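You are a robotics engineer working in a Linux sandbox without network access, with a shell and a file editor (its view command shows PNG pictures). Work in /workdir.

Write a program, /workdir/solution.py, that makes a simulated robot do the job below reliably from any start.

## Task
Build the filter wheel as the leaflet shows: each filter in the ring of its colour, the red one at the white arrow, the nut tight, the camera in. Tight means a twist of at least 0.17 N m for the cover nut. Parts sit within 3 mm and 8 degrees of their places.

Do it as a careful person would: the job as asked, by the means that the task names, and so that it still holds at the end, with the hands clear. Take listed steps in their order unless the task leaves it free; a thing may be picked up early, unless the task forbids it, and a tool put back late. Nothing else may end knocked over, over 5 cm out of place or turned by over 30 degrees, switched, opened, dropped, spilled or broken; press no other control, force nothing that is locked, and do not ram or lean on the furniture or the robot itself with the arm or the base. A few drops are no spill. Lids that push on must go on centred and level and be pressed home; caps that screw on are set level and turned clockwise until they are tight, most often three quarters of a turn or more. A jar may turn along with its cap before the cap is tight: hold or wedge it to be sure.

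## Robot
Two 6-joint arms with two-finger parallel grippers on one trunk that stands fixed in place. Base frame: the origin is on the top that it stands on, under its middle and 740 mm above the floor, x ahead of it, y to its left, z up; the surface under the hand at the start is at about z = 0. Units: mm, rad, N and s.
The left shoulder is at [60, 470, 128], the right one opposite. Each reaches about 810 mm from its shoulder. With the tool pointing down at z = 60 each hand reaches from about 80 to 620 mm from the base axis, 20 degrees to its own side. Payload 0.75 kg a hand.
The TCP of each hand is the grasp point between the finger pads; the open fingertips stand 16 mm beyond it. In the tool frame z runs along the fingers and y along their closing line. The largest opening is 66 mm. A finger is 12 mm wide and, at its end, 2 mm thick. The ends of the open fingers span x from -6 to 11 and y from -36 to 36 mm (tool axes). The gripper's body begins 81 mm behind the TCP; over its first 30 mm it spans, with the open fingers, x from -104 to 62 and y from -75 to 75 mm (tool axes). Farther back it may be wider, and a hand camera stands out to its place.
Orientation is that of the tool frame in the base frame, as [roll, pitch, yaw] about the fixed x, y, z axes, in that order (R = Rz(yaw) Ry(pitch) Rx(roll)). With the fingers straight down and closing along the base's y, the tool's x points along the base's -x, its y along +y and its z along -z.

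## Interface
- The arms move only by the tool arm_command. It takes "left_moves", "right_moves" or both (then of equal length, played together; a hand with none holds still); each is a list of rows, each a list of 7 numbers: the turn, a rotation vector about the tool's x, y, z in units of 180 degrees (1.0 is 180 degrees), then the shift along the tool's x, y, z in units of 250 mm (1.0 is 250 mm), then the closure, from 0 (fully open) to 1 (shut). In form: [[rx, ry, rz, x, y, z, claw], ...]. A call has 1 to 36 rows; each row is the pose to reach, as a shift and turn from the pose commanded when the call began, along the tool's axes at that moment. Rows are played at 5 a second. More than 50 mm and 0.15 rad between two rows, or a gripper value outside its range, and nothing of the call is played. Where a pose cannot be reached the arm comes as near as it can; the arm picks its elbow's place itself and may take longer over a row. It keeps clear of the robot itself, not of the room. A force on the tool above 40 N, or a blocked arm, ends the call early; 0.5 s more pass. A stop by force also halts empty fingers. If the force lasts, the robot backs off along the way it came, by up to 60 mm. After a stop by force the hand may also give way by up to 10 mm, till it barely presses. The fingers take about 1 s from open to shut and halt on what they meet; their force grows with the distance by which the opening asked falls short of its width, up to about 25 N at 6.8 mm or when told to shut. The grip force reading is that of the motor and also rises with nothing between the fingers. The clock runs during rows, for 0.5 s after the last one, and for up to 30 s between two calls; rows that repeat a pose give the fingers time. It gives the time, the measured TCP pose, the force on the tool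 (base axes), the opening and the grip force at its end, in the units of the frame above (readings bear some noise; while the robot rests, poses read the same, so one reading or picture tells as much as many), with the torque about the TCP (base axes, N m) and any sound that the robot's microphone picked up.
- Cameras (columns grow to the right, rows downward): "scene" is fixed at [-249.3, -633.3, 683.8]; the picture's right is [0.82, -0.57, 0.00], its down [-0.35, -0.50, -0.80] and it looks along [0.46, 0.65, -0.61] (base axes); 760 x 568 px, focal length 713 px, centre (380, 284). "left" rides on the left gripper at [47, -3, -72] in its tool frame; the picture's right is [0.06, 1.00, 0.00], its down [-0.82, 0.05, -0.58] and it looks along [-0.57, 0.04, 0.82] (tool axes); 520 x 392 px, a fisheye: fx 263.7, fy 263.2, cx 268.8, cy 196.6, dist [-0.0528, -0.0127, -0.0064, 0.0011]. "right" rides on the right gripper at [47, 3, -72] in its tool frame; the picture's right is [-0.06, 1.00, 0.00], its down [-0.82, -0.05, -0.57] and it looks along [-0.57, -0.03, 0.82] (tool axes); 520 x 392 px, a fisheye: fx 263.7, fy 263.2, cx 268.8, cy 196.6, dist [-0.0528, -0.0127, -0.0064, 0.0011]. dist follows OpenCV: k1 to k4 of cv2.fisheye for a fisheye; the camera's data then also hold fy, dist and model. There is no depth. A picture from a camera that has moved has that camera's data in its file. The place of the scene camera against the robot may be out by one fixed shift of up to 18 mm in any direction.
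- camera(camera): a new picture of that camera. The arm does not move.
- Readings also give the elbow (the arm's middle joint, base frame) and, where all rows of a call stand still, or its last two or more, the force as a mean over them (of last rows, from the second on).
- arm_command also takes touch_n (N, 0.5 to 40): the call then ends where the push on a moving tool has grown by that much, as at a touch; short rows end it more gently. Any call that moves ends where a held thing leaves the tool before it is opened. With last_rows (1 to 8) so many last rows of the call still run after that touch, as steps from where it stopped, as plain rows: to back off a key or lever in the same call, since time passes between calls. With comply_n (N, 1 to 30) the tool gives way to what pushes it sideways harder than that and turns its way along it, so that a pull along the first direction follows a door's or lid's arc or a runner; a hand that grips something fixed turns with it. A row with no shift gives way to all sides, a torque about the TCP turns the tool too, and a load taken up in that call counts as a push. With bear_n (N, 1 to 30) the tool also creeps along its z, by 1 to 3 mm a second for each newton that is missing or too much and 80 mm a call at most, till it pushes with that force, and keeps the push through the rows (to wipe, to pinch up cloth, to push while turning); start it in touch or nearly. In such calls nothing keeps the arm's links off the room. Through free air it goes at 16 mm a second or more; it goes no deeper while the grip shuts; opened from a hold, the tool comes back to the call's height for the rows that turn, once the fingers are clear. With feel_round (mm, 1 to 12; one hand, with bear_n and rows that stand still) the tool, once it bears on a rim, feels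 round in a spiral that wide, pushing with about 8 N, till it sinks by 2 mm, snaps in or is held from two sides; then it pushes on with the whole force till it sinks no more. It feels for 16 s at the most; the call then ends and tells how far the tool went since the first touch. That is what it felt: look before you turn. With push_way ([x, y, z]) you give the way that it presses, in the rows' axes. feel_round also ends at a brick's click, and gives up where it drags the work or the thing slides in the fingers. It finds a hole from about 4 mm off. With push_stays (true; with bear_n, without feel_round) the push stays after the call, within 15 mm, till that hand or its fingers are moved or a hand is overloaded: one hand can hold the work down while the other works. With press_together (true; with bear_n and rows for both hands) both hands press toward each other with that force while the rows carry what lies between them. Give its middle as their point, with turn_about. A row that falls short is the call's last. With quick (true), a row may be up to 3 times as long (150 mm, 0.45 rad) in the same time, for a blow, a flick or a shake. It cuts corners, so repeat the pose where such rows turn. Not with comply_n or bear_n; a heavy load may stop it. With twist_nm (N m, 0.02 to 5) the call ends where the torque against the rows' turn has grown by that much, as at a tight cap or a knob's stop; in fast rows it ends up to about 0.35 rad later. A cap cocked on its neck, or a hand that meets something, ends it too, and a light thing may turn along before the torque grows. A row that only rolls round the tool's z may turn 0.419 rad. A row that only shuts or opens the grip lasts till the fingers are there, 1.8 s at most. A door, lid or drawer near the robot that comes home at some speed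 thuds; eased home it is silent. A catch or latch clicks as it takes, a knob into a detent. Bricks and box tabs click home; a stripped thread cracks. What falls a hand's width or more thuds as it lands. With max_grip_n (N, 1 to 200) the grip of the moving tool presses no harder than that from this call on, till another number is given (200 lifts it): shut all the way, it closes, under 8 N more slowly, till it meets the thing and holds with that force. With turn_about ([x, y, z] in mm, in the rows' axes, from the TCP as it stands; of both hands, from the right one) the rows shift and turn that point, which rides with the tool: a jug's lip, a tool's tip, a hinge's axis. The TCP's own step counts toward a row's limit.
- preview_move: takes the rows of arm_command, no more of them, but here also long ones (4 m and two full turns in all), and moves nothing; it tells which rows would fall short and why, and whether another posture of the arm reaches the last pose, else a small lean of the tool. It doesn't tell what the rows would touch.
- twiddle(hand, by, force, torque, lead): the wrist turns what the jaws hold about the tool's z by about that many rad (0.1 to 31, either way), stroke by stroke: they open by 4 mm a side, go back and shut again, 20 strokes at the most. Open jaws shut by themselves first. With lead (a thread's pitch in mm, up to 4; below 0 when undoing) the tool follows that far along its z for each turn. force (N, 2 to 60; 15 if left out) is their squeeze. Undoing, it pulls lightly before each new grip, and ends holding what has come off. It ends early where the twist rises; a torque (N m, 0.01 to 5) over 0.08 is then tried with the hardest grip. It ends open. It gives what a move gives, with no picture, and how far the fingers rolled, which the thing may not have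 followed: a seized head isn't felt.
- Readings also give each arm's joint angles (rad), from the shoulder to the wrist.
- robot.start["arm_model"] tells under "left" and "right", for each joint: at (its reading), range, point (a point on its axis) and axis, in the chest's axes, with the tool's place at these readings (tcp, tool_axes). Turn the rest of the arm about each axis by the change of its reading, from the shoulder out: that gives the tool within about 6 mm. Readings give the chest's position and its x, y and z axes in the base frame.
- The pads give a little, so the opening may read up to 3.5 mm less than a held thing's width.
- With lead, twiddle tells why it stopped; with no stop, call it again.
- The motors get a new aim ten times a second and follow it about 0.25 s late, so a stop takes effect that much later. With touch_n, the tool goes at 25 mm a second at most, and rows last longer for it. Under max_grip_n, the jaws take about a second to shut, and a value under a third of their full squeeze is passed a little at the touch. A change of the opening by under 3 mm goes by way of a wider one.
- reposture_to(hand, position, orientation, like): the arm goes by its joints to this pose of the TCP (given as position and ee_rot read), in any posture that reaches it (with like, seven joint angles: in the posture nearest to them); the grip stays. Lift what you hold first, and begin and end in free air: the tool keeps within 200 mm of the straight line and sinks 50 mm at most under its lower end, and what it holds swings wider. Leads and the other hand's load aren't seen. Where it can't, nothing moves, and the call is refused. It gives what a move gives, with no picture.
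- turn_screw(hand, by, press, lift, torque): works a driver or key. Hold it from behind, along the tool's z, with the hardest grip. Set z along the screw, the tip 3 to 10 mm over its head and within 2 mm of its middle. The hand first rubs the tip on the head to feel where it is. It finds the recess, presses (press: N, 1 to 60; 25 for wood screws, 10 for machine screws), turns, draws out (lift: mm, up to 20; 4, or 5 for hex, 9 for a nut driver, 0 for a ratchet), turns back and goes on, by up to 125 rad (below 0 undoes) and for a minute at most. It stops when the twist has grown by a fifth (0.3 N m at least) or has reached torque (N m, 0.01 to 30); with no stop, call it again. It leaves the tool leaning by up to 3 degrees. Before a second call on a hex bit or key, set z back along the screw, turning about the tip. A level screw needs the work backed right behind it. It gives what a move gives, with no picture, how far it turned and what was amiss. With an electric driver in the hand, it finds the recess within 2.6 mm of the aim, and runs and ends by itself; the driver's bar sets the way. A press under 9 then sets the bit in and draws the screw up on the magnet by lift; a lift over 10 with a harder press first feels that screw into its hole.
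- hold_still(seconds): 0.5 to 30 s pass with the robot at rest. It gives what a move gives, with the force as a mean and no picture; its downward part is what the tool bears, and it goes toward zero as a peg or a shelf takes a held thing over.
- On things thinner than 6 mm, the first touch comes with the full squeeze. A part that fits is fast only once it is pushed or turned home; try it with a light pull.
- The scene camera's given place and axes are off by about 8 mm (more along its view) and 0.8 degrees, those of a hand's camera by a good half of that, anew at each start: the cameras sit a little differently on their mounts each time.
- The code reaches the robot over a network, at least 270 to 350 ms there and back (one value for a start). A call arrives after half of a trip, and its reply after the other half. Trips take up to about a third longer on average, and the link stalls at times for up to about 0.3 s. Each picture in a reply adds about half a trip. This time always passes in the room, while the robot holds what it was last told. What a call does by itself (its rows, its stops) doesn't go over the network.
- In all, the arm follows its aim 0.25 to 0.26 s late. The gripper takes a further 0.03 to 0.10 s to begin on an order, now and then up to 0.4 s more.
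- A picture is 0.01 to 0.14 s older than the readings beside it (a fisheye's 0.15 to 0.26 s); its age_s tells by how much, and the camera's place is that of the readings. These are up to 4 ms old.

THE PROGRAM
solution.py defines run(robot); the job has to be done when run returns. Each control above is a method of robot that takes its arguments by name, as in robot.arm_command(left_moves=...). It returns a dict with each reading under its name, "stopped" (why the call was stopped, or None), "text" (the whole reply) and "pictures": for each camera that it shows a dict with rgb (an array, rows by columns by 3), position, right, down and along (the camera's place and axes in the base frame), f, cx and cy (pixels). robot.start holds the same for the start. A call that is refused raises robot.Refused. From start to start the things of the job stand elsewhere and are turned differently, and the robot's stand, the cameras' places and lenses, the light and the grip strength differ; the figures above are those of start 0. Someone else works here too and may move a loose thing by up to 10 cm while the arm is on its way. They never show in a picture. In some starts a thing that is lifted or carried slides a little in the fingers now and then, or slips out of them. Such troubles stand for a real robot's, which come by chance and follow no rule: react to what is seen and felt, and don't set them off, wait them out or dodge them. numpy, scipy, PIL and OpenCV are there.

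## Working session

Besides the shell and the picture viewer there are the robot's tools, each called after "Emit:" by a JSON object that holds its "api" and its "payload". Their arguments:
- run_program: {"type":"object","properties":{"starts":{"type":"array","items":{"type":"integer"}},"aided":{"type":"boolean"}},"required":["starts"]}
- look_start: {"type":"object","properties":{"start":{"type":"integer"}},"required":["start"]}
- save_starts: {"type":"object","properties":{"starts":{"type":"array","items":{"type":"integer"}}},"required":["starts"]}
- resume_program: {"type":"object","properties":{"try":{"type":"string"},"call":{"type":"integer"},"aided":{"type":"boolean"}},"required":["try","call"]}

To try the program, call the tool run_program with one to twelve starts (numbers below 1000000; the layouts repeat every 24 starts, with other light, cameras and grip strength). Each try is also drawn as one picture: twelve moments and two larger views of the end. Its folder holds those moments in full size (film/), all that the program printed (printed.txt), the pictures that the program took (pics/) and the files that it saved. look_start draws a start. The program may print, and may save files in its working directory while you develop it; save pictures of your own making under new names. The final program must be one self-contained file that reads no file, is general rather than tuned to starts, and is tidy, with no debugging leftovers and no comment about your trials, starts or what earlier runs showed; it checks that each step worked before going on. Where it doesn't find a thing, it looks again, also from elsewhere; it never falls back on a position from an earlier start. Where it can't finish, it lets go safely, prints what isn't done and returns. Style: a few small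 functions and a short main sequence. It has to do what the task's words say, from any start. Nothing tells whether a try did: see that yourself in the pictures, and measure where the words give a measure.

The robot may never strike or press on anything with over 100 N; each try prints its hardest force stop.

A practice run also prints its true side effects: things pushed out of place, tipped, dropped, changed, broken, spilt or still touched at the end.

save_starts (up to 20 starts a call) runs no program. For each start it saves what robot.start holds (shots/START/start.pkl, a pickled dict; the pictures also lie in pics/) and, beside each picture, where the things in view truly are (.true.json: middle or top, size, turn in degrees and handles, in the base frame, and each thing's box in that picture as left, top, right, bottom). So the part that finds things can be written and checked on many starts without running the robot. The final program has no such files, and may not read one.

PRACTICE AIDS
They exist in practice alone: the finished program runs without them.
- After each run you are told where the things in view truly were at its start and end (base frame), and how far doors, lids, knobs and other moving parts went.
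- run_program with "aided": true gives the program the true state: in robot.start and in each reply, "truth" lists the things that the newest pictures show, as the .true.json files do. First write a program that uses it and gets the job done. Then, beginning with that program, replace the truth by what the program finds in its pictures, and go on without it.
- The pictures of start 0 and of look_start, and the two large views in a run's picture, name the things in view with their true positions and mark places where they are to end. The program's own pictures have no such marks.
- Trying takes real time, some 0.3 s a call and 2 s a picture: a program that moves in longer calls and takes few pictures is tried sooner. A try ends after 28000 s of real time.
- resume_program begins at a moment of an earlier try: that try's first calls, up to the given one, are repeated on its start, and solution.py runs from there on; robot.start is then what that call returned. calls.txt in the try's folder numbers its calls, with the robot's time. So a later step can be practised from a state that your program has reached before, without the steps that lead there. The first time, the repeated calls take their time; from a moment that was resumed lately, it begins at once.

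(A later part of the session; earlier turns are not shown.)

View /workdir/v/a.png

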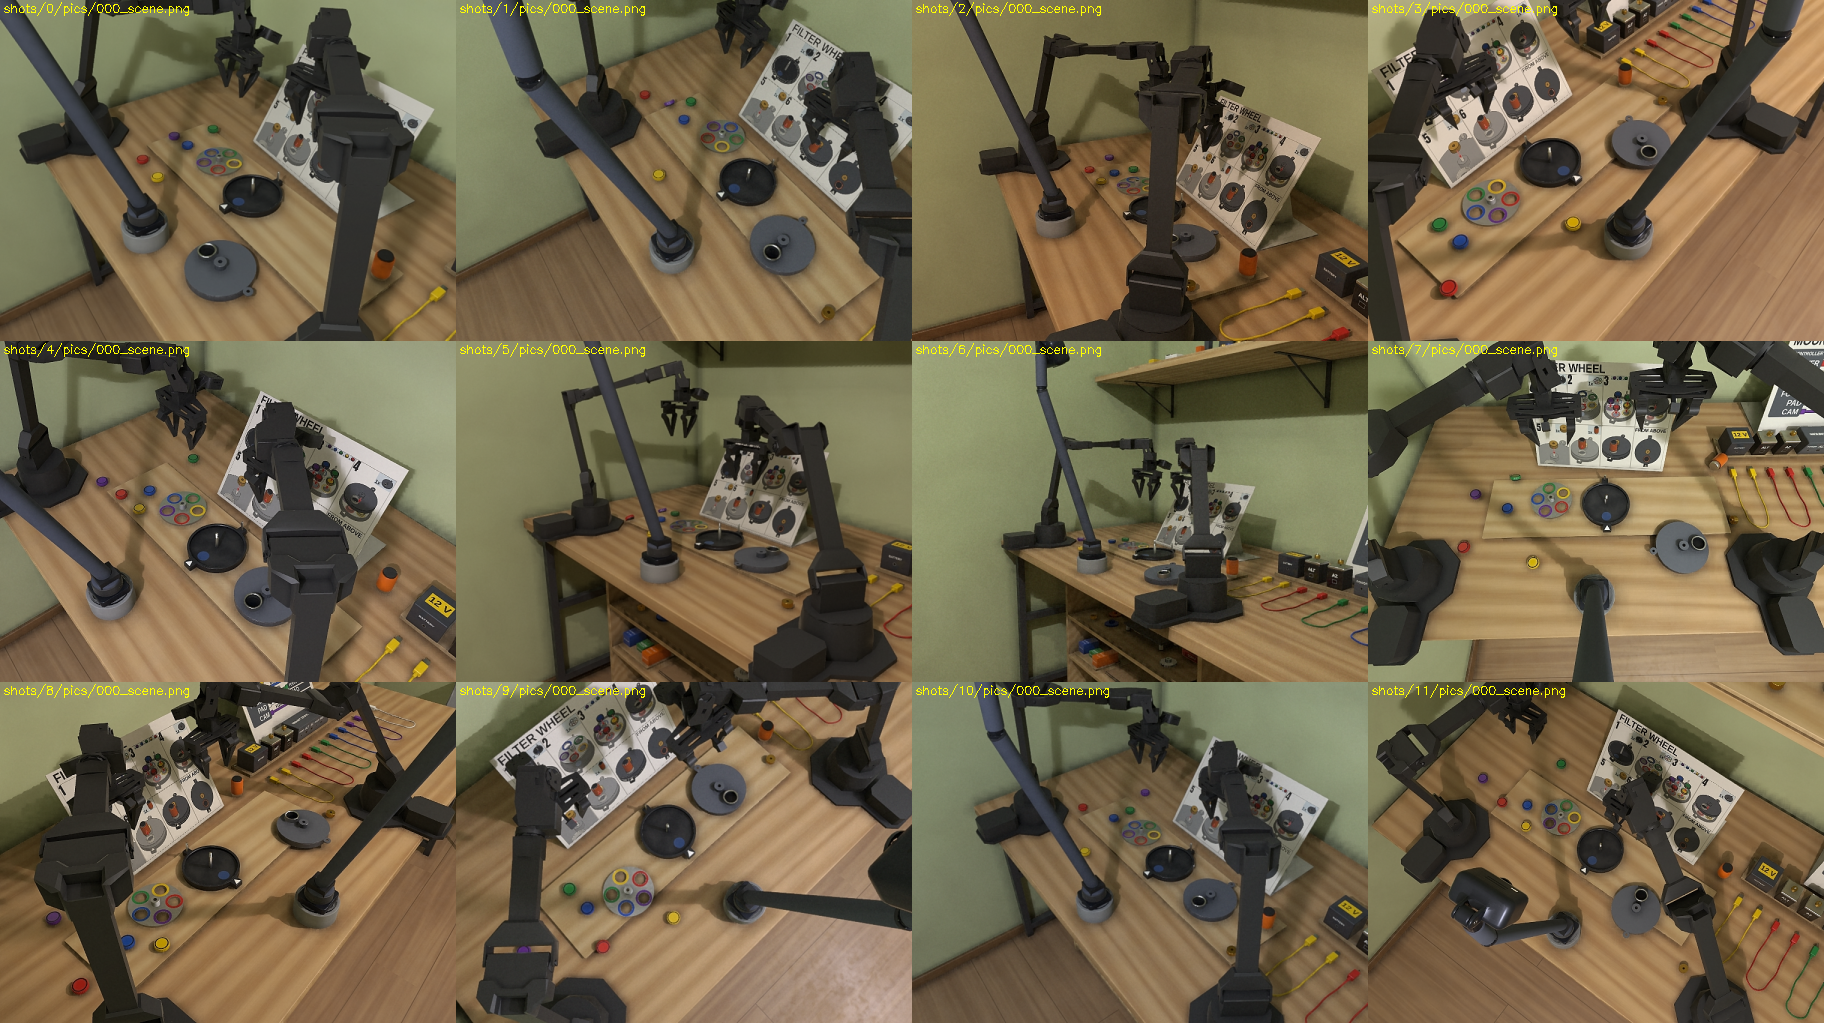

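View /workdir/v/b.png

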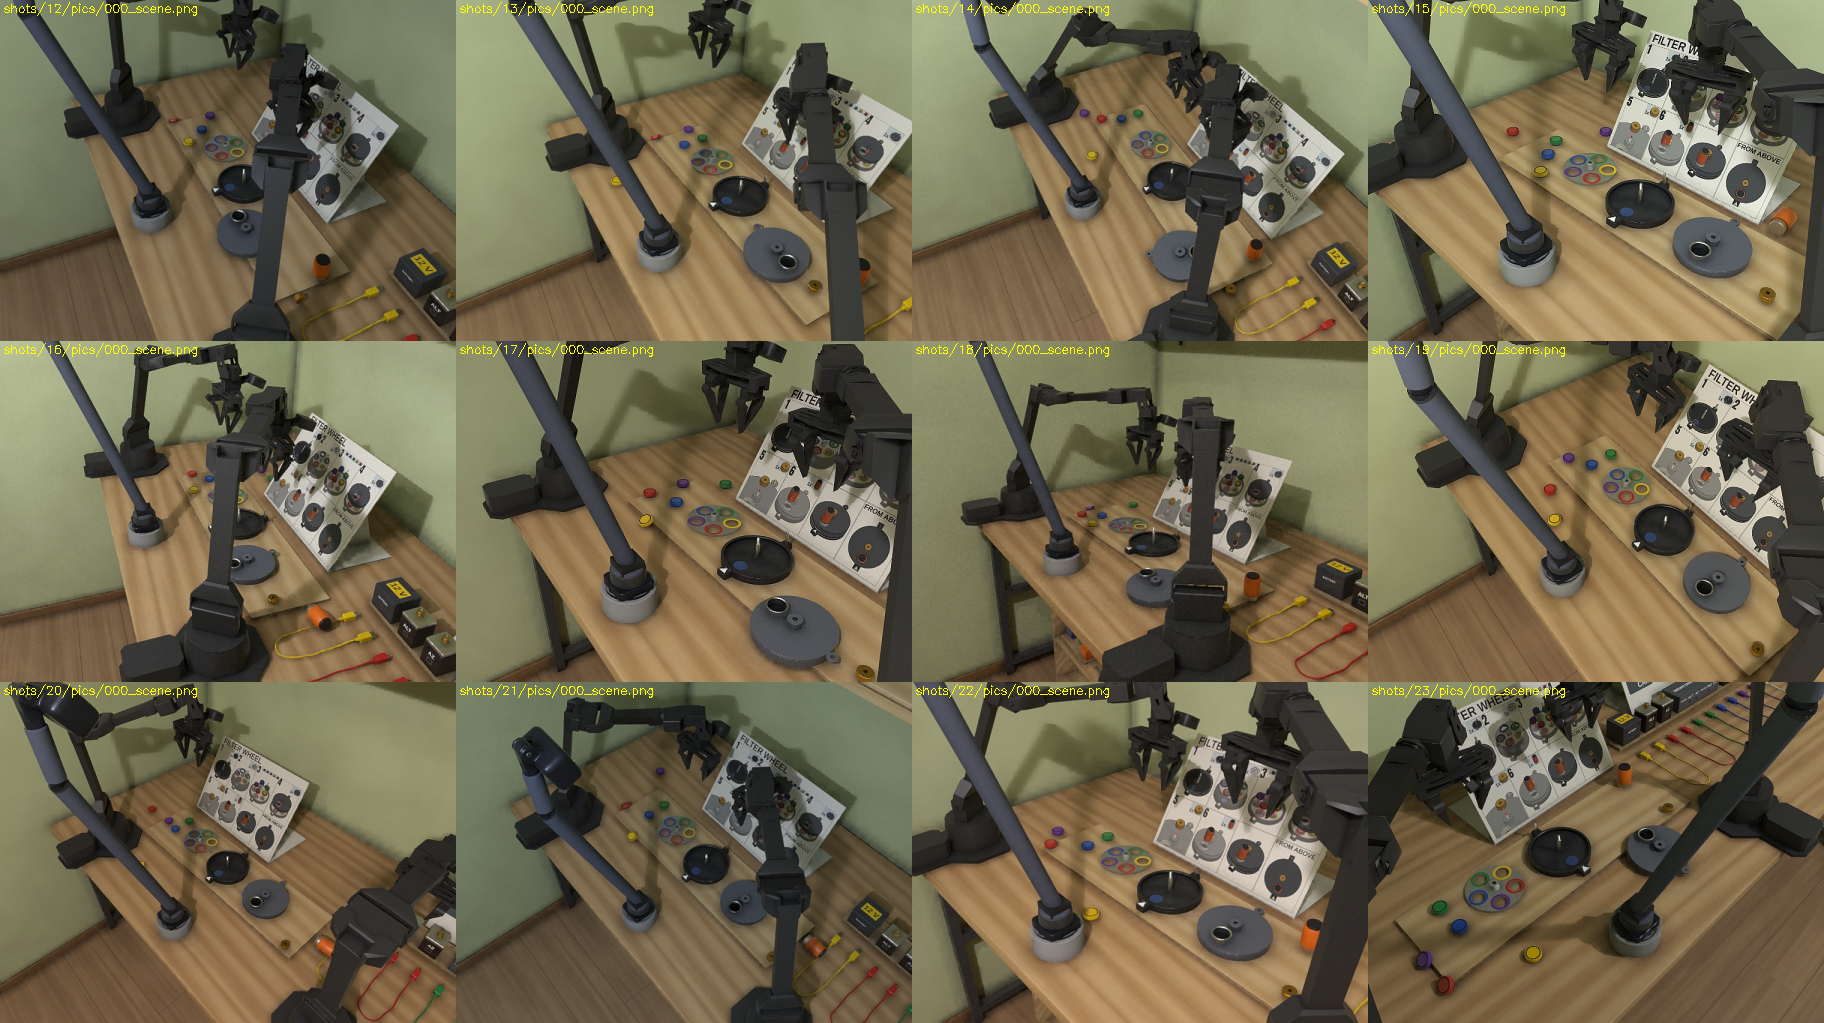

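```bash
cd /workdir; cat > tab2.py <<'E'
import json,pickle,glob
A={}
for s in range(24):
    T={}
    for c in ['scene','left','right']:
        for t in json.load(open(f'shots/{s}/pics/000_{c}.true.json'))['things']:
            T.setdefault(t['name'],t)
    A[s]=T
def f(t): 
    if t is None: return '   none'
    return '%3d,%4d,%2d y%4d t%2d'%(*t['centre'],t['yaw'],t['tilt'])
for names in [['wheel housing','filter disc','wheel cover','planet camera','cover nut','filter wheel leaflet'],[c+' filter' for c in ['red','yellow','green','blue','purple']]]:
    print(names)
    for s in A: print('%2d'%s,' | '.join(f(A[s].get(n)) for n in names))
print({n for s in A for n in A[s]})
E
python3 tab2.py
```

```text
['wheel housing', 'filter disc', 'wheel cover', 'planet camera', 'cover nut', 'filter wheel leaflet']
 0 265, -40,39 y -90 t 0 | 285, 128,20 y -40 t 0 |  77,-185,16 y-175 t 0 | 321,-373,39 y  65 t 0 | 209,-367,17 y-139 t 0 | 504, -57,133 y -95 t 0
 1 264,  60,39 y -90 t 0 | 309, 227,20 y-109 t 0 | 225,-123,25 y -77 t 0 | 359,-259,39 y 106 t 0 | 189,-295,17 y -43 t 0 | 506,  68,133 y -89 t 0
 2 265, -40,39 y -90 t 0 | 285, 128,20 y -40 t 0 | 269,-218,25 y -90 t 0 | 323,-377,39 y  89 t 0 | 186,-368,17 y 167 t 0 | 501, -90,133 y -90 t 0
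 3 265, -40,39 y -90 t 0 | 285, 128,20 y -40 t 0 | 147,-231,23 y-120 t 5 | 317,-385,39 y  52 t 0 | 191,-388,17 y  88 t 0 | 492, -49,133 y -89 t 0
 4 264, -40,39 y -90 t 0 | 285, 127,20 y -40 t 0 | 269,-218,25 y -90 t 0 | 486,-368,30 y -22 t 0 | 226,-371,17 y -76 t 0 | 497, -90,133 y -89 t 0
 5 264,  60,39 y -90 t 0 | 285, 227,20 y -40 t 0 | 234,-123,25 y  85 t 0 | 275,-357,21 y  13 t79 | 115,-316, 8 y 138 t 0 | 509, 115,133 y -91 t 0
 6 264,  10,39 y -90 t 0 | 285, 178,20 y -40 t 0 | 148,-216,23 y -51 t 5 | 302,-341,39 y -14 t 0 | 224,-382, 8 y 112 t 0 | 506,   8,133 y -93 t 0
 7 265, -40,39 y -90 t 0 | 285, 127,20 y -40 t 0 | 123,-235,21 y   8 t 5 | 416,-423,19 y  43 t90 | 205,-414,13 y   1 t90 | 504, -33,133 y -95 t 0
 8 264,  60,39 y -90 t 0 | 285, 227,20 y -40 t 0 | 163,-213,25 y  83 t 0 | 424,-237,30 y 158 t 0 | 151,-329, 8 y  84 t 0 | 502,  49,133 y -88 t 0
 9 264,  10,39 y -90 t 0 | 217, 188,20 y   5 t 0 | 269,-168,25 y -90 t 0 | 293,-380,30 y 168 t 0 | 227,-333,17 y-148 t 0 | 509,  19,133 y -89 t 0
10 264,  10,39 y -90 t 0 | 285, 178,20 y -40 t 0 | 269,-168,25 y -90 t 0 | 317,-317,39 y 158 t 0 | 187,-326,17 y 139 t 0 | 507, -37,133 y -89 t 0
11 264,  60,39 y -90 t 0 | 285, 228,20 y -40 t 0 | 164,-136,25 y 104 t 0 | 428,-285,30 y 148 t 0 | 113,-337, 8 y 115 t 0 | 501,   8,133 y -92 t 0
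12 264,  10,39 y -90 t 0 | 285, 178,20 y -40 t 0 | 192,-164,25 y-178 t 0 | 293,-331,39 y-115 t 0 | 219,-364,12 y   3 t90 | 494,  12,133 y -89 t 0
13 264,  60,39 y -90 t 0 | 285, 227,20 y -40 t 0 | 221,-131,25 y  -7 t 0 | 321,-276,39 y   5 t 0 | 233,-247,17 y   0 t 0 | 503,  51,133 y -94 t 0
14 265, -40,39 y -90 t 0 | 285, 128,20 y -40 t 0 | 148,-271,23 y  60 t 7 | 328,-359,39 y -91 t 0 | 223,-412, 8 y 135 t 0 | 499,-124,133 y -88 t 0
15 265, -40,39 y -90 t 0 | 285, 128,20 y -40 t 0 | 269,-218,25 y -90 t 0 | 418,-281,19 y  93 t90 | 225,-348,17 y 164 t 0 | 488, -36,133 y -90 t 0
16 264, -40,39 y -90 t 0 | 285, 127,20 y -40 t 0 | 229,-223,25 y -77 t 0 | 303,-456,21 y 168 t82 | 231,-368,17 y  15 t 0 | 506, -96,133 y -90 t 0
17 265, -40,39 y -90 t 0 | 285, 128,20 y -40 t 0 | 188,-229,25 y-180 t 0 | 397,-279,30 y-180 t 0 | 210,-345,17 y -90 t 0 | 492, -22,133 y -90 t 0
18 264, -40,39 y -90 t 0 | 285, 127,20 y -40 t 0 | 129,-250,22 y 176 t 5 | 290,-394,39 y  -7 t 0 | 198,-399,17 y -60 t 0 | 503, -46,133 y -89 t 0
19 265, -40,39 y -90 t 0 | 285, 128,20 y -40 t 0 | 269,-218,25 y -90 t 0 | 395,-352,30 y 162 t 0 | 213,-375,17 y -62 t 0 | 488, -62,133 y -90 t 0
20    none | 285, 227,20 y -40 t 0 | 269,-118,25 y -90 t 0 | 262,-349,20 y-171 t83 | 182,-268,17 y -87 t 0 |    none
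21 264,  10,39 y -90 t 0 | 285, 177,20 y -40 t 0 | 269,-168,25 y -90 t 0 | 309,-393,19 y-177 t87 | 194,-339,17 y 143 t 0 | 508, -10,133 y -91 t 0
22 265, -40,39 y -90 t 0 | 285, 128,20 y -40 t 0 | 269,-218,25 y -90 t 0 | 334,-337,39 y  20 t 0 | 203,-375,17 y 145 t 0 | 496, -58,133 y -90 t 0
23 264, -40,39 y -90 t 0 | 285, 127,20 y -40 t 0 |  99,-202,20 y  87 t 4 | 331,-327,39 y-138 t 0 | 183,-329,17 y-153 t 0 | 501,-161,133 y -88 t 0
['red filter', 'yellow filter', 'green filter', 'blue filter', 'purple filter']
 0 123, 262, 6 y 177 t 0 | 119, 167, 6 y  88 t 0 | 360, 268,15 y-133 t 0 | 253, 238,15 y -90 t 0 | 247, 302,15 y-180 t 0
 1 217, 505, 6 y 161 t 0 |  89, 208, 6 y -97 t 0 | 313, 391,15 y-120 t 0 | 253, 338,15 y -90 t 0 | 258, 425,13 y-172 t39
 2 188, 295,15 y  35 t 0 | 193, 195,15 y -90 t 0 | 320, 240,15 y -90 t 0 | 253, 238,15 y -90 t 0 | 292, 391, 6 y-156 t 0
 3 188, 318,15 y  12 t 0 | 112,  49, 6 y-123 t 0 | 320, 240,15 y -90 t 0 | 253, 238,15 y -90 t 0 | 292, 393, 6 y  46 t 0
 4 186, 275,15 y-169 t 0 | 193, 195,15 y -90 t 0 | 438, 284, 6 y-111 t 0 | 253, 238,15 y -90 t 0 | 176, 366, 6 y  32 t 0
 5 184, 425,13 y-147 t39 | 154, 251,11 y -90 t23 | 331, 359,15 y -93 t 0 | 253, 338,15 y -90 t 0 | 329, 431,11 y  85 t24
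 6 181, 368,15 y 127 t 0 | 111, 280, 6 y -53 t 0 | 320, 290,15 y -90 t 0 | 253, 288,15 y -90 t 0 | 189, 438, 6 y  59 t 0
 7 140, 365, 6 y  89 t 0 |  91, 165, 6 y -31 t 0 | 370, 249,13 y -20 t36 | 256, 257,15 y -73 t 0 | 314, 369, 6 y 162 t 0
 8 250, 461, 6 y-179 t 0 | 193, 295,15 y -90 t 0 | 302, 351,15 y 101 t 0 | 253, 338,15 y -90 t 0 | 434, 399, 6 y -46 t 0
 9 158, 320,12 y -35 t31 |  93, 150, 6 y   7 t 0 | 320, 290,15 y -90 t 0 | 253, 288,15 y -90 t 0 | 278, 466, 6 y  53 t 0
10 208, 411, 6 y  38 t 0 |  94, 211, 6 y-134 t 0 | 320, 290,15 y -90 t 0 | 253, 288,15 y -90 t 0 | 432, 355, 6 y -15 t 0
11 214, 410,15 y 178 t 0 | 193, 295,15 y -90 t 0 | 442, 348, 6 y  42 t 0 | 253, 338,15 y -90 t 0 | 247, 522, 6 y  47 t 0
12 190, 377,12 y -54 t32 | 193, 245,15 y -90 t 0 | 487, 281, 6 y -52 t 0 | 253, 288,15 y -90 t 0 | 307, 349,15 y  83 t 0
13 198, 427,12 y-140 t31 |  11, 288, 6 y 178 t 0 | 320, 340,15 y -90 t 0 | 253, 338,15 y -90 t 0 | 308, 408,15 y  56 t 0
14 192, 303,15 y 160 t 0 |  99, 168, 6 y  26 t 0 | 315, 274,15 y-168 t 0 | 253, 274,15 y 106 t 0 | 155, 366, 6 y-123 t 0
15 269, 400, 6 y -73 t 0 | 193, 195,15 y -90 t 0 | 308, 271,15 y -21 t 0 | 253, 238,15 y -90 t 0 | 440, 223, 6 y-171 t 0
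16 218, 307,15 y-121 t 0 | 193, 195,15 y -90 t 0 | 475, 198, 6 y -42 t 0 | 264, 252,15 y -69 t 0 | 465, 273, 6 y  75 t 0
17 222, 312,15 y 135 t 0 | 154, 212,11 y-141 t24 | 419, 258, 6 y -32 t 0 | 253, 238,15 y -90 t 0 | 319, 309,15 y  54 t 0
18 203, 285,15 y -90 t 0 | 193, 195,15 y -90 t 0 | 410, 290, 6 y -64 t 0 | 253, 238,15 y -90 t 0 | 260, 333,11 y 114 t21
19 116, 235, 6 y 153 t 0 |  71, 145, 6 y -96 t 0 | 320, 240,15 y -90 t 0 | 253, 238,15 y -90 t 0 | 217, 296,15 y 159 t 0
20 262, 511, 6 y -60 t 0 |  57, 273, 6 y-136 t 0 | 320, 340,15 y -90 t 0 | 253, 338,15 y -90 t 0 | 263, 395,15 y  54 t 0
21 219, 379,12 y  35 t27 | 156, 252,11 y  69 t26 | 320, 290,15 y -90 t 0 | 253, 288,15 y -90 t 0 | 420, 440, 6 y  41 t 0
22 188, 308,15 y-135 t 0 |  96,  23, 6 y   8 t 0 | 320, 240,15 y -90 t 0 | 253, 238,15 y -90 t 0 | 249, 367, 6 y -63 t 0
23 167, 325,13 y  10 t37 | 107, 171, 6 y 117 t 0 | 320, 240,15 y -90 t 0 | 253, 238,15 y -90 t 0 | 239, 325,13 y 130 t37
{'red lead', 'filter wheel leaflet', 'filter wheel board', 'blue filter', 'planet camera', 'purple filter', 'wheel housing', 'yellow filter', 'red plug', 'green filter', 'yellow lead', 'green plug', 'cover nut', 'yellow plug', 'filter disc', 'red filter', 'wheel cover'}
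```

```bash
cd /workdir; cat > base0.py <<'E'
import numpy as np, time, pickle
from scipy.spatial.transform import Rotation as Rot
DOWN=np.diag([-1.,1.,-1.])
def rz(a): return Rot.from_euler('z',a).as_matrix()
def ry(a): return Rot.from_euler('y',a).as_matrix()
def rx(a): return Rot.from_euler('x',a).as_matrix()
LOG=[]
class Arm:
    def __init__(s,robot,side):
        s.robot,s.side=robot,side
        s.take(robot.start); s.cp,s.cR=s.p.copy(),s.R.copy(); s.claw=0.
    def take(s,r):
        s.r=r
        s.p=np.array(r[s.side+'_position'],float); s.R=Rot.from_euler('xyz',r[s.side+'_ee_rot']).as_matrix()
        s.f=np.array(r[s.side+'_force']); s.open=r[s.side+'_opening']
    def rows(s,p,R,claw,step=40,turn=0.13,hold=0):
        d=s.cR.T@(p-s.cp); w=Rot.from_matrix(s.cR.T@R).as_rotvec()
        n=max(1,int(np.ceil(max(np.linalg.norm(d)/step,np.linalg.norm(w)/turn))))
        return [[*(w*k/n/np.pi),*(d*k/n/250),claw] for k in list(range(1,n+1))+[n]*hold]
    def go(s,p=None,R=None,claw=None,step=40,turn=0.13,hold=1,**kw):
        p=s.cp if p is None else np.array(p,float); R=s.cR if R is None else R
        s.claw=s.claw if claw is None else claw
        t=time.time()
        r=s.robot.arm_command(**{s.side+'_moves':s.rows(p,R,s.claw,step,turn,hold)},**kw)
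        s.take(r); s.cp,s.cR=p,R
        print(s.side,'cmd',p.round(1),'err',(s.p-p).round(1),np.degrees(Rot.from_matrix(s.R@R.T).as_rotvec()).round(2),'F',s.f,'open',s.open,r['stopped'],list(r.get('pictures',{})),'clk',r['clock'],'%.1f'%(time.time()-t))
        return r
    def shot(s,cam=None):
        t=time.time()
        r=s.robot.camera(camera=cam or s.side); LOG.append(r); print('shot',cam,'%.1f'%(time.time()-t))
        return r
E
cat > exp1.py <<'E'
def run(robot):
    import os; print(os.getcwd(), os.listdir('.'), os.path.exists('/workdir/base0.py'))
    L,R=Arm(robot,'left'),Arm(robot,'right')
    r=R.go([250,-420,260],DOWN); print(r['text']); print(r.keys())
    L.go([250,420,260],DOWN)
    r=L.shot('scene'); print(r['text'], r.keys())
    for y in [100,0]:
      for z in [210,120]:
        L.go([330+(z-120)*0.5,y,z],ry(-0.45)@DOWN,hold=3); L.shot()
    L.go([250,420,260],DOWN)
    for y in [-80,-170]:
      for z in [210,120]:
        R.go([330+(z-120)*0.5,y,z],ry(-0.45)@DOWN,hold=3); R.shot()
    R.go([250,-420,260],DOWN)
    pickle.dump(LOG,open('log.pkl','wb'))
E
cat base0.py exp1.py > solution.py
```

```text
(no output)
```

Emit:
{"api": "run_program", "payload": {"starts": [15], "aided": true}}

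```text
start 15: the program ran to its end; ended at 35 s after 21 calls; force stops 0; side effects: none; picture: runs/004_start15/film.png
truly, at the start (base frame, mm): filter disc middle [285.0, 128.0, 20.0], turned -40.0 degrees; red filter middle [269.0, 400.0, 6.0], turned -73.0 degrees; yellow filter middle [193.0, 195.0, 15.0], turned -90.0 degrees; green filter middle [308.0, 271.0, 15.0], turned -21.0 degrees; blue filter middle [253.0, 238.0, 15.0], turned -90.0 degrees; purple filter middle [440.0, 223.0, 6.0], turned -171.0 degrees; wheel cover middle [269.0, -218.0, 25.0], turned -90.0 degrees; planet camera middle [418.0, -281.0, 19.0], turned 93.0 degrees; cover nut middle [225.0, -348.0, 17.0], turned 164.0 degrees; filter wheel leaflet middle [488.0, -36.0, 133.0], turned -90.0 degrees; wheel housing middle [265.0, -40.0, 39.0], turned -90.0 degrees; filter wheel board middle [265.0, -40.0, 5.0], turned -90.0 degrees; yellow plug middle [378.0, -466.0, 7.0], turned -90.0 degrees; yellow lead middle [263.0, -498.0, 3.0]
truly, at the end (base frame, mm): filter disc middle [285.0, 128.0, 20.0], turned -40.0 degrees; red filter middle [269.0, 400.0, 6.0], turned -73.0 degrees; yellow filter middle [193.0, 195.0, 15.0], turned -90.0 degrees; green filter middle [308.0, 271.0, 15.0], turned -21.0 degrees; blue filter middle [253.0, 238.0, 15.0], turned -90.0 degrees; purple filter middle [440.0, 223.0, 6.0], turned -171.0 degrees; wheel cover middle [269.0, -218.0, 25.0], turned -90.0 degrees; planet camera middle [418.0, -281.0, 19.0], turned 93.0 degrees; cover nut middle [225.0, -348.0, 17.0], turned 164.0 degrees; yellow lead middle [263.0, -498.0, 3.0]; yellow plug middle [378.0, -466.0, 7.0], turned -90.0 degrees; yellow plug middle [378.0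, -530.0, 7.0], turned -90.0 degrees; red lead middle [263.0, -623.0, 3.0]; red plug middle [376.0, -591.0, 7.0], turned -90.0 degrees; red plug middle [376.0, -655.0, 7.0], turned -90.0 degrees; green plug middle [378.0, -716.0, 7.0], turned -90.0 degrees
, 0.04, 0.01]
left_opening: 66.0
left_grip_force: 0.0
left_joint angles: [0.897, 0.244, 0.0, 1.283, 0.002, 1.634, 0.892]
left_elbow: [141.0, 368.1, 405.1]
right_position: [250.7, -418.8, 262.3]
right_ee_rot: [3.128, 0.001, 3.142]
right_force: [1.8, 1.5, 2.1]
right_ft_torque: [-0.04, -0.08, -0.07]
right_opening: 66.0
right_grip_force: 0.0
right_joint angles: [0.25, -0.531, 0.0, 1.95, 0.012, 1.717, 0.25]
right_elbow: [-37.0, -495.0, 417.3]
right joints allow a turn about the tool's z of: [2.793, -3.316]
chest position: [0.0, 0.0, 128.2]
chest axes: [[1.0, 0.0, 0.0], [0.0, 1.0, 0.0], [0.0, 0.0, 1.0]]
dict_keys(['stopped', 'text', 'clock', 'left_position', 'left_ee_rot', 'left_force', 'left_ft_torque', 'left_opening', 'left_grip_force', 'left_joint angles', 'left_elbow', 'right_position', 'right_ee_rot', 'right_force', 'right_ft_torque', 'right_opening', 'right_grip_force', 'right_joint angles', 'right_elbow', "right joints allow a turn about the tool's z of", 'chest position', 'chest axes', 'truth', 'pictures'])
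left cmd [250. 420. 260.] err [ 1.5 -4.1  0.2] [-0.49 -0.11 -0.03] F [ 1.2 -1.1  1.5] open 66.0 None [] clk 5.2 0.8
shot scene 1.0
taken dict_keys(['stopped', 'text', 'taken', 'truth', 'pictures'])
left cmd [375. 100. 210.] err [ 1.1  3.4 -3.5] [0.08 0.46 0.02] F [-2.5  5.2 -2.3] open 66.0 None [] clk 8.9 1.1
shot None 0.7
left cmd [330. 100. 120.] err [ 3.2  1.  -4.1] [0.34 0.17 0.37] F [ 1.9 -2.4  0.3] open 66.0 None [] clk 11.5 0.7
shot None 0.7
left cmd [375.   0. 210.] err [2.8 2.  1.5] [ 0.19 -0.06  0.58] F [-3.9  7.1 -3.5] open 66.0 None [] clk 14.2 0.7
shot None 0.6
left cmd [330.   0. 120.] err [  1.6   0.6 -10.1] [1.07 0.4  0.02] F [ 2.6 -6.3 -0.1] open 66.0 None [] clk 16.8 0.7
shot None 0.8
left cmd [250. 420. 260.] err [-1.9  0.  -3.9] [-0.61  0.52 -0.2 ] F [ 0.1 -1.7 -2.2] open 66.0 None [] clk 20.7 1.1
right cmd [375. -80. 210.] err [ 0.2 -1.8 -2.5] [-0.08  0.17 -0.13] F [-2.1 -4.9 -1.8] open 66.0 None [] clk 24.1 1.0
shot None 0.8
right cmd [330. -80. 120.] err [ 0.9 -0.4 -2.4] [-0.24  0.06 -0.43] F [3.  3.9 0.8] open 66.0 None [] clk 26.7 0.7
shot None 0.6
right cmd [ 375. -170.  210.] err [-4.8  3.7 -5.2] [-0.34  0.29 -0.07] F [ 0.9  2.  -0.7] open 66.0 None [] clk 29.5 1.0
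shot None 0.8
right cmd [ 330. -170.  120.] err [-0.6 -0.1  2.1] [ 0.44 -0.23 -0.28] F [1.9 1.9 0.5] open 66.0 None [] clk 32.1 0.8
shot None 0.7
right cmd [ 250. -420.  260.] err [-3.5  1.6 -4.4] [0.61 0.52 0.02] F [-0.9  0.6 -2.4] open 66.0 None [] clk 35.2 1.0
```

```bash
cd /workdir; ls -R runs/004_start15 | head -70; head -20 runs/004_start15/printed.txt | cut -c1-400; cat runs/004_start15/calls.txt | cut -c1-200
```

```text
runs/004_start15:
calls.txt
film
film.png
log.pkl
pics
printed.txt
solution.py

runs/004_start15/film:
00_0s.png
01_5s.png
02_5s.png
03_6s.png
04_11s.png
05_17s.png
06_17s.png
07_24s.png
08_30s.png
09_35s.png
10_35s.png
11_35s.png

runs/004_start15/pics:
000_left.json
000_left.png
000_right.json
000_right.png
000_scene.json
000_scene.png
004_scene.json
004_scene.png
006_left.json
006_left.png
009_left.json
009_left.png
011_left.json
011_left.png
014_left.json
014_left.png
018_right.json
018_right.png
020_right.json
020_right.png
023_right.json
023_right.png
025_right.json
025_right.png
/workdir/runs/004_start15 ['.link', 'solution.py', 'printed.txt', 'pics'] True
right cmd [ 250. -420.  260.] err [0.7 1.2 2.3] [ 0.78 -0.06  0.02] F [1.8 1.5 2.1] open 66.0 None [] clk 2.5 0.9
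clock: 2.5
left_position: [325.5, 136.7, 217.9]
left_ee_rot: [3.126, -0.012, 3.136]
left_force: [0.4, -0.9, 0.2]
left_ft_torque: [-0.02, 0.04, 0.01]
left_opening: 66.0
left_grip_force: 0.0
left_joint angles: [0.897, 0.244, 0.0, 1.283, 0.002, 1.634, 0.892]
left_elbow: [141.0, 368.1, 405.1]
right_position: [250.7, -418.8, 262.3]
right_ee_rot: [3.128, 0.001, 3.142]
right_force: [1.8, 1.5, 2.1]
right_ft_torque: [-0.04, -0.08, -0.07]
right_opening: 66.0
right_grip_force: 0.0
right_joint angles: [0.25, -0.531, 0.0, 1.95, 0.012, 1.717, 0.25]
right_elbow: [-37.0, -495.0, 417.3]
right joints allow a turn about the tool's z of: [2.793, -3.316]
1 2.5 s arm_command
2 5.2 s arm_command
3 5.5 s camera
4 8.9 s arm_command
5 9.3 s camera
6 11.5 s arm_command
7 11.8 s camera
8 14.2 s arm_command
9 14.6 s camera
10 16.8 s arm_command
11 17.1 s camera
12 20.7 s arm_command
13 24.1 s arm_command
14 24.5 s camera
15 26.7 s arm_command
16 27.1 s camera
17 29.5 s arm_command
18 29.9 s camera
19 32.1 s arm_command
20 32.5 s camera
21 35.2 s arm_command
```

```bash
cd /workdir; python3 - <<'E'
import cv2,numpy as np
d='runs/004_start15/pics/'
ims=[cv2.resize(cv2.imread(d+f)[::-1,::-1],None,fx=1.8,fy=1.8,interpolation=cv2.INTER_CUBIC) for f in ['006_left.png','011_left.png','018_right.png','023_right.png']]
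cv2.imwrite('v/a.png',np.vstack([np.hstack(ims[:2]),np.hstack(ims[2:])]))
s=cv2.imread(d+'004_scene.png'); cv2.imwrite('v/b.png',cv2.resize(s[30:420,360:760],None,fx=3,fy=3,interpolation=cv2.INTER_CUBIC))
E
```

```text
(no output)
```

View /workdir/v/a.png

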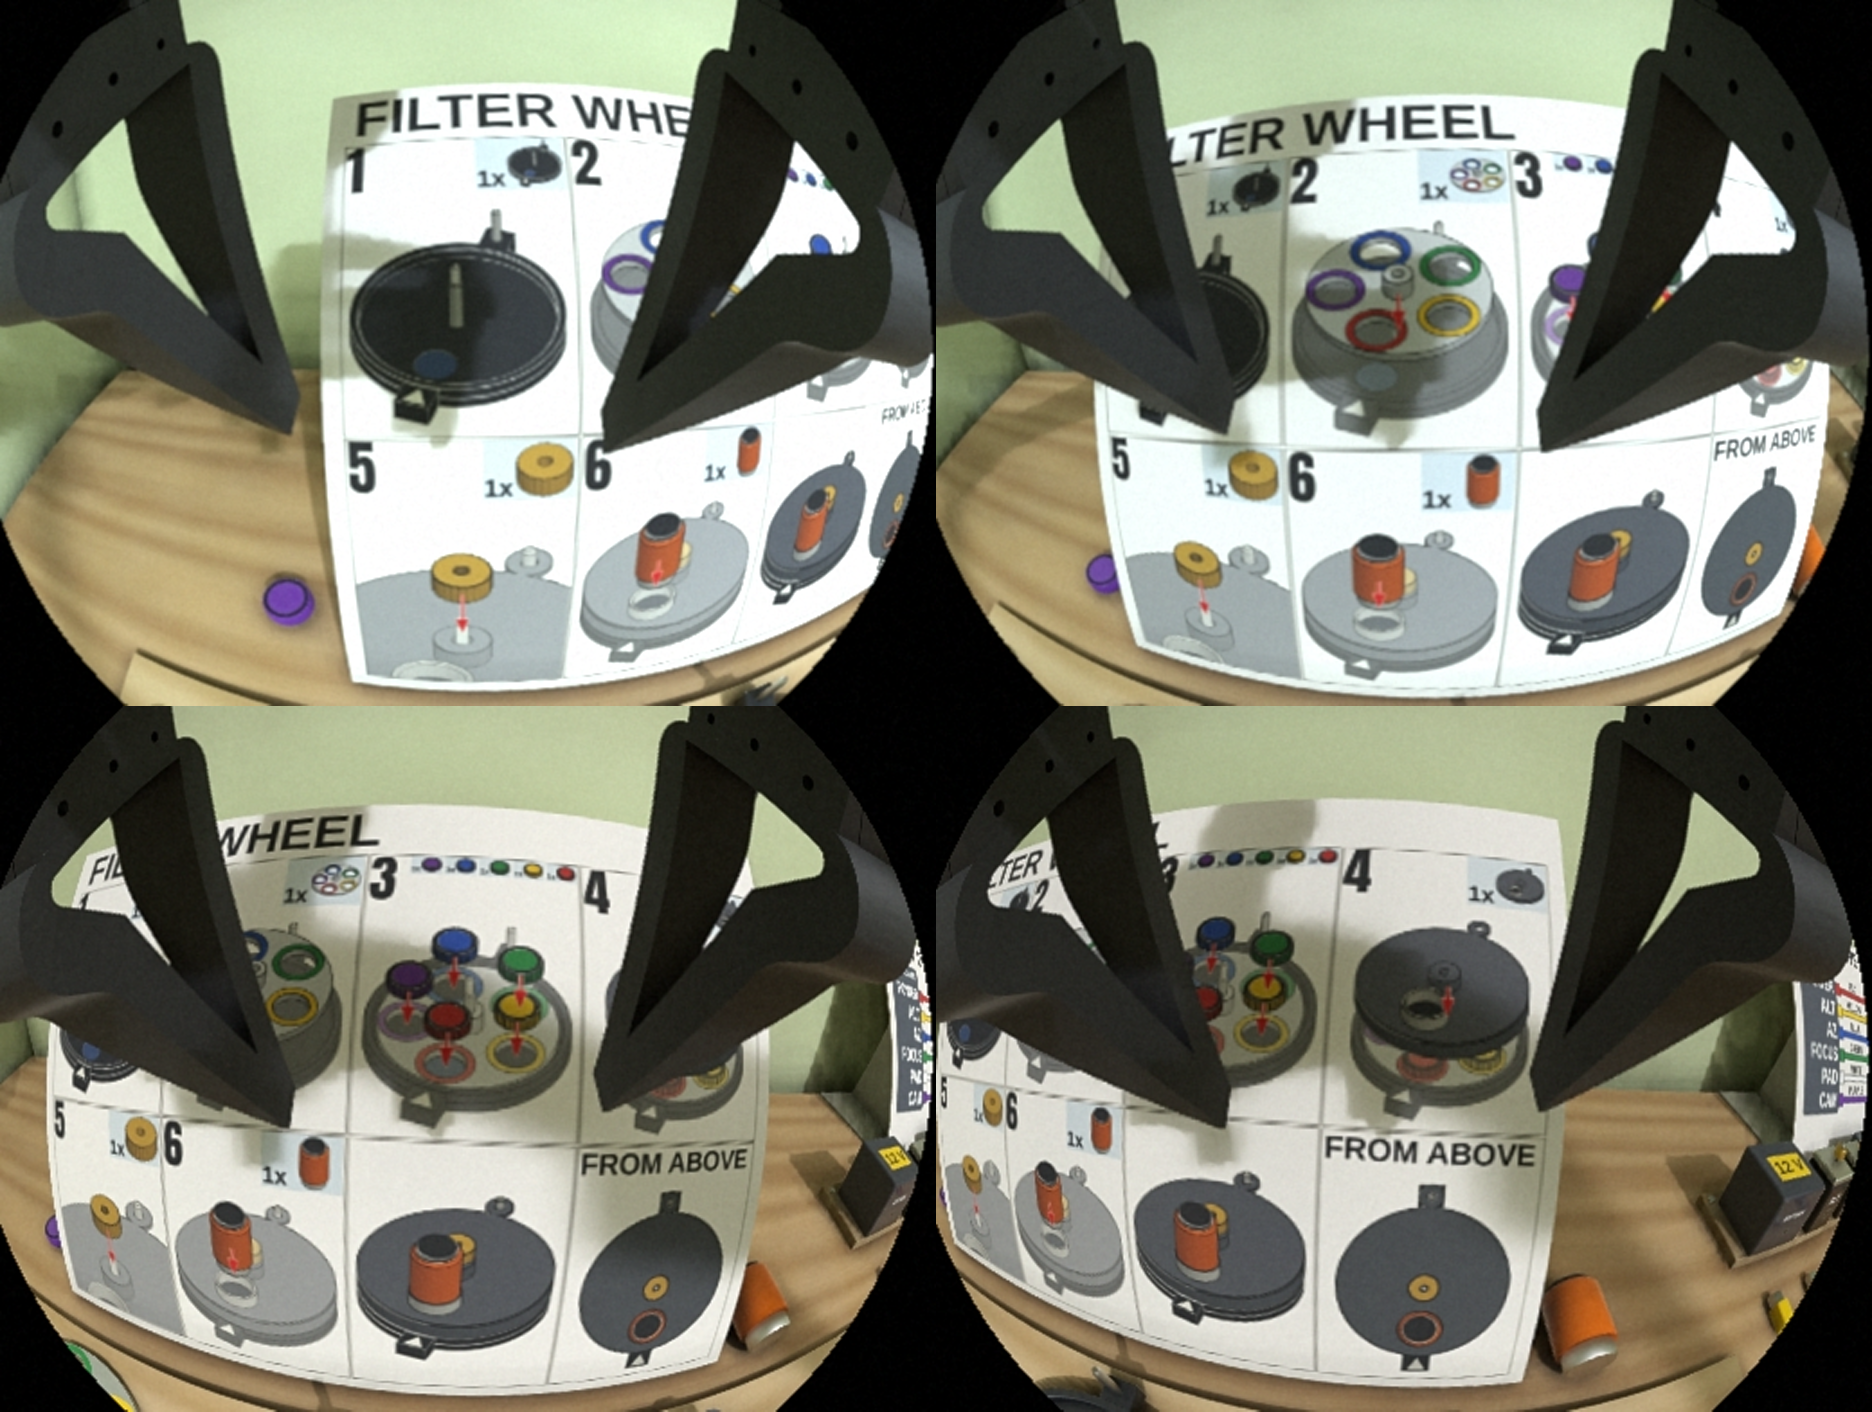

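View /workdir/v/b.png

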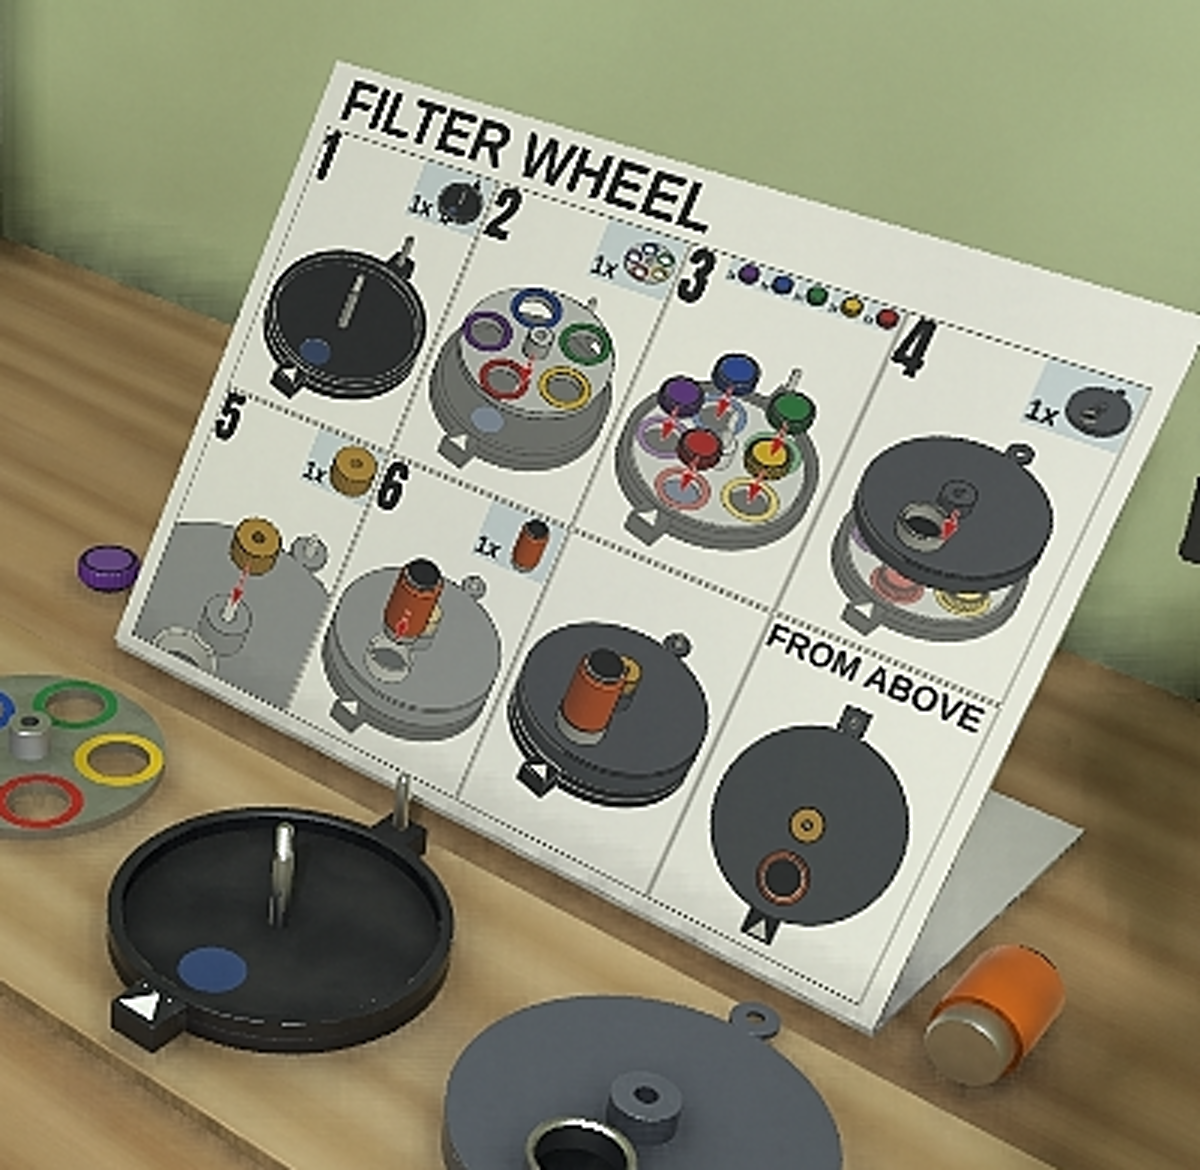

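```bash
cd /workdir; cat > exp2.py <<'E'
def run(robot):
    L,R=Arm(robot,'left'),Arm(robot,'right')
    T={t['name']:np.array(t['centre']) for t in robot.start['truth']}
    R.go([250,-420,260],DOWN)
    def look(A,p,back,z,yaw=0,pitch=0):
        q=np.array([p[0],p[1],z])-rz(yaw)@[back,0,0]
        A.go(q,rz(yaw)@ry(pitch)@DOWN,hold=3); r=A.shot(); r['read']=A.r; 
    d=T['filter disc']
    look(L,d,0,150,0,0.3); look(L,d,0,70,0,0.3); look(L,d,20,60); look(L,d,40,55,-0.8); look(L,d,40,55,-1.57)
    f=T['blue filter']
    look(L,f,0,70,-1.0); look(L,f,0,45,-1.0); look(L,f,20,40,-1.0,-0.5)
    L.go([260,200,140],DOWN)
    h=T['wheel housing']
    look(L,h,0,160,0,0.3); look(L,h,0,100,0,0.3); look(L,h,20,95); look(L,h,30,95,-0.8); look(L,h,30,95,-1.57); look(L,h,60,70,-1.57,-0.5)
    L.go([260,200,200],DOWN);L.go([250,420,260],DOWN)
    c=T['wheel cover']
    look(R,c,0,160,0,0.3); look(R,c,0,80,0,0.3); look(R,c,20,70); look(R,c,30,70,0.8); look(R,c,30,70,1.57); look(R,c,70,60,1.57,-0.5)
    c=T['cover nut']
    look(R,c,0,100,0.5); look(R,c,0,45,0.5); look(R,c,0,45,0.5,0.3)
    c=T['planet camera']
    look(R,c,30,100,0); look(R,c,20,65,0); look(R,c,30,70,0.8)
    R.go([250,-420,260],DOWN)
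    L.shot('scene')
    pickle.dump(LOG,open('log.pkl','wb'))
E
cat base0.py exp2.py > solution.py
```

```text
(no output)
```

Emit:
{"api": "run_program", "payload": {"starts": [15], "aided": true}}

```text
start 15: the program ran to its end; ended at 89 s after 58 calls; force stops 0; side effects: none; picture: runs/005_start15/film.png
truly, at the start (base frame, mm): filter disc middle [285.0, 128.0, 20.0], turned -40.0 degrees; red filter middle [269.0, 400.0, 6.0], turned -73.0 degrees; yellow filter middle [193.0, 195.0, 15.0], turned -90.0 degrees; green filter middle [308.0, 271.0, 15.0], turned -21.0 degrees; blue filter middle [253.0, 238.0, 15.0], turned -90.0 degrees; purple filter middle [440.0, 223.0, 6.0], turned -171.0 degrees; wheel cover middle [269.0, -218.0, 25.0], turned -90.0 degrees; planet camera middle [418.0, -281.0, 19.0], turned 93.0 degrees; cover nut middle [225.0, -348.0, 17.0], turned 164.0 degrees; filter wheel leaflet middle [488.0, -36.0, 133.0], turned -90.0 degrees; wheel housing middle [265.0, -40.0, 39.0], turned -90.0 degrees; filter wheel board middle [265.0, -40.0, 5.0], turned -90.0 degrees; yellow plug middle [378.0, -466.0, 7.0], turned -90.0 degrees; yellow lead middle [263.0, -498.0, 3.0]
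truly, at the end (base frame, mm): filter disc middle [285.0, 128.0, 20.0], turned -40.0 degrees; red filter middle [269.0, 400.0, 6.0], turned -73.0 degrees; yellow filter middle [193.0, 195.0, 15.0], turned -90.0 degrees; green filter middle [308.0, 271.0, 15.0], turned -21.0 degrees; blue filter middle [253.0, 238.0, 15.0], turned -90.0 degrees; purple filter middle [440.0, 223.0, 6.0], turned -171.0 degrees; wheel cover middle [269.0, -218.0, 25.0], turned -90.0 degrees; planet camera middle [418.0, -281.0, 19.0], turned 93.0 degrees; cover nut middle [225.0, -348.0, 17.0], turned 164.0 degrees; yellow lead middle [263.0, -498.0, 3.0]; yellow plug middle [378.0, -466.0, 7.0], turned -90.0 degrees; yellow plug middle [378.0, -530.0, 7.0], turned -90.0 degrees; red lead middle [263.0, -623.0, 3.0]; red plug middle [376.0, -591.0, 7.0], turned -90.0 degrees; red plug middle [376.0, -655.0, 7.0], turned -90.0 degrees; green plug middle [378.0, -716.0, 7.0], turned -90.0 degrees
 [245. -40.  95.] err [  0.7  12.8 -12.6] [ 1.01 -0.63 -0.43] F [ 2.5 -8.  -0.1] open 66.0 None [] clk 35.0 0.8
shot None 0.7
left cmd [244.1 -18.5  95. ] err [ -2.6  11.5 -11.3] [ 1.06 -0.93 -0.04] F [ 2.3 -7.5  0.2] open 66.0 None [] clk 38.4 0.9
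shot None 0.7
left cmd [265. -10.  95.] err [ -2.2  14.  -10.8] [ 1.2  -0.61 -0.15] F [ 1.1 -2.7 -2.3] open 66.0 None [] clk 41.5 0.9
shot None 0.8
left cmd [265.  20.  70.] err [-0.8 10.7 -7.2] [ 0.86 -0.64 -0.21] F [ 2.3 -4.4 -0.8] open 66.0 None [] clk 44.4 0.7
shot None 0.8
left cmd [260. 200. 200.] err [-4.  14.4 -6.6] [ 0.78 -0.52 -0.78] F [-0.4 -0.3 -2.3] open 66.0 None [] clk 48.6 1.1
left cmd [250. 420. 260.] err [-2.2 12.8 -2. ] [-0.72 -1.09  0.14] F [ 1.5 -1.6  1.4] open 66.0 None [] clk 50.8 0.8
right cmd [ 269. -218.  160.] err [-4.2 -3.3 -0.6] [-0.09 -0.17 -0.18] F [-2.7 -2.5 -0.8] open 66.0 None [] clk 53.5 0.8
shot None 0.7
right cmd [ 269. -218.   80.] err [-0.1  0.8  4.3] [ 0.36 -0.69 -0.2 ] F [-0.6  0.5  1.2] open 66.0 None [] clk 55.9 0.7
shot None 0.6
right cmd [ 249. -218.   70.] err [ 1.3  0.5 -0.7] [-0.09  0.11 -0.21] F [ 3.8  2.6 -0.8] open 66.0 None [] clk 58.4 0.6
shot None 0.6
right cmd [ 248.1 -239.5   70. ] err [ 0.5  2.9 -0.5] [0.02 0.02 0.09] F [ 1.5  3.  -0.6] open 66.0 None [] clk 61.8 0.8
shot None 0.8
right cmd [ 269. -248.   70.] err [-2.7  0.2  0.8] [-0.    0.02  0.26] F [-2.5 -1.6 -0.6] open 66.0 None [] clk 64.8 0.8
shot None 0.7
right cmd [ 268.9 -288.    60. ] err [0.2 3.3 0.6] [0.17 0.03 0.28] F [2.6 1.8 0. ] open 66.0 None [] clk 67.6 0.8
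shot None 0.9
right cmd [ 225. -348.  100.] err [-1.3 -2.3 -3.2] [ 0.19 -0.03 -0.14] F [ 0.1 -0.5 -1.7] open 66.0 None [] clk 71.6 1.1
shot None 0.7
right cmd [ 225. -348.   45.] err [3.9 1.9 3.7] [ 0.9  -0.75  0.04] F [0.  1.  1.3] open 66.0 None [] clk 73.9 0.6
shot None 0.8
right cmd [ 225. -348.   45.] err [-0.8 -0.6  0.7] [ 0.65 -0.43  0.21] F [-2.3 -0.6  0.2] open 66.0 None [] clk 76.6 1.3
shot None 0.8
right cmd [ 388. -281.  100.] err [-5.9  4.9 -0.9] [0.61 0.29 0.61] F [-3.4 -1.4 -1.3] open 66.0 None [] clk 79.6 1.1
shot None 0.9
right cmd [ 398. -281.   65.] err [-0.1  6.7  6.1] [ 1.18 -0.8   0.21] F [-2.  -0.5  5.4] open 66.0 None [] clk 81.8 1.2
shot None 0.8
right cmd [ 397.1 -302.5   70. ] err [-1.2  3.8 -3.5] [0.18 0.51 0.26] F [ 3.3  2.3 -0.6] open 66.0 None [] clk 85.1 1.2
shot None 0.9
right cmd [ 250. -420.  260.] err [-1.3  0.2 -5.8] [0.78 0.52 0.6 ] F [ 0.6  0.4 -2.8] open 66.0 None [] clk 88.1 1.6
shot scene 0.8
```

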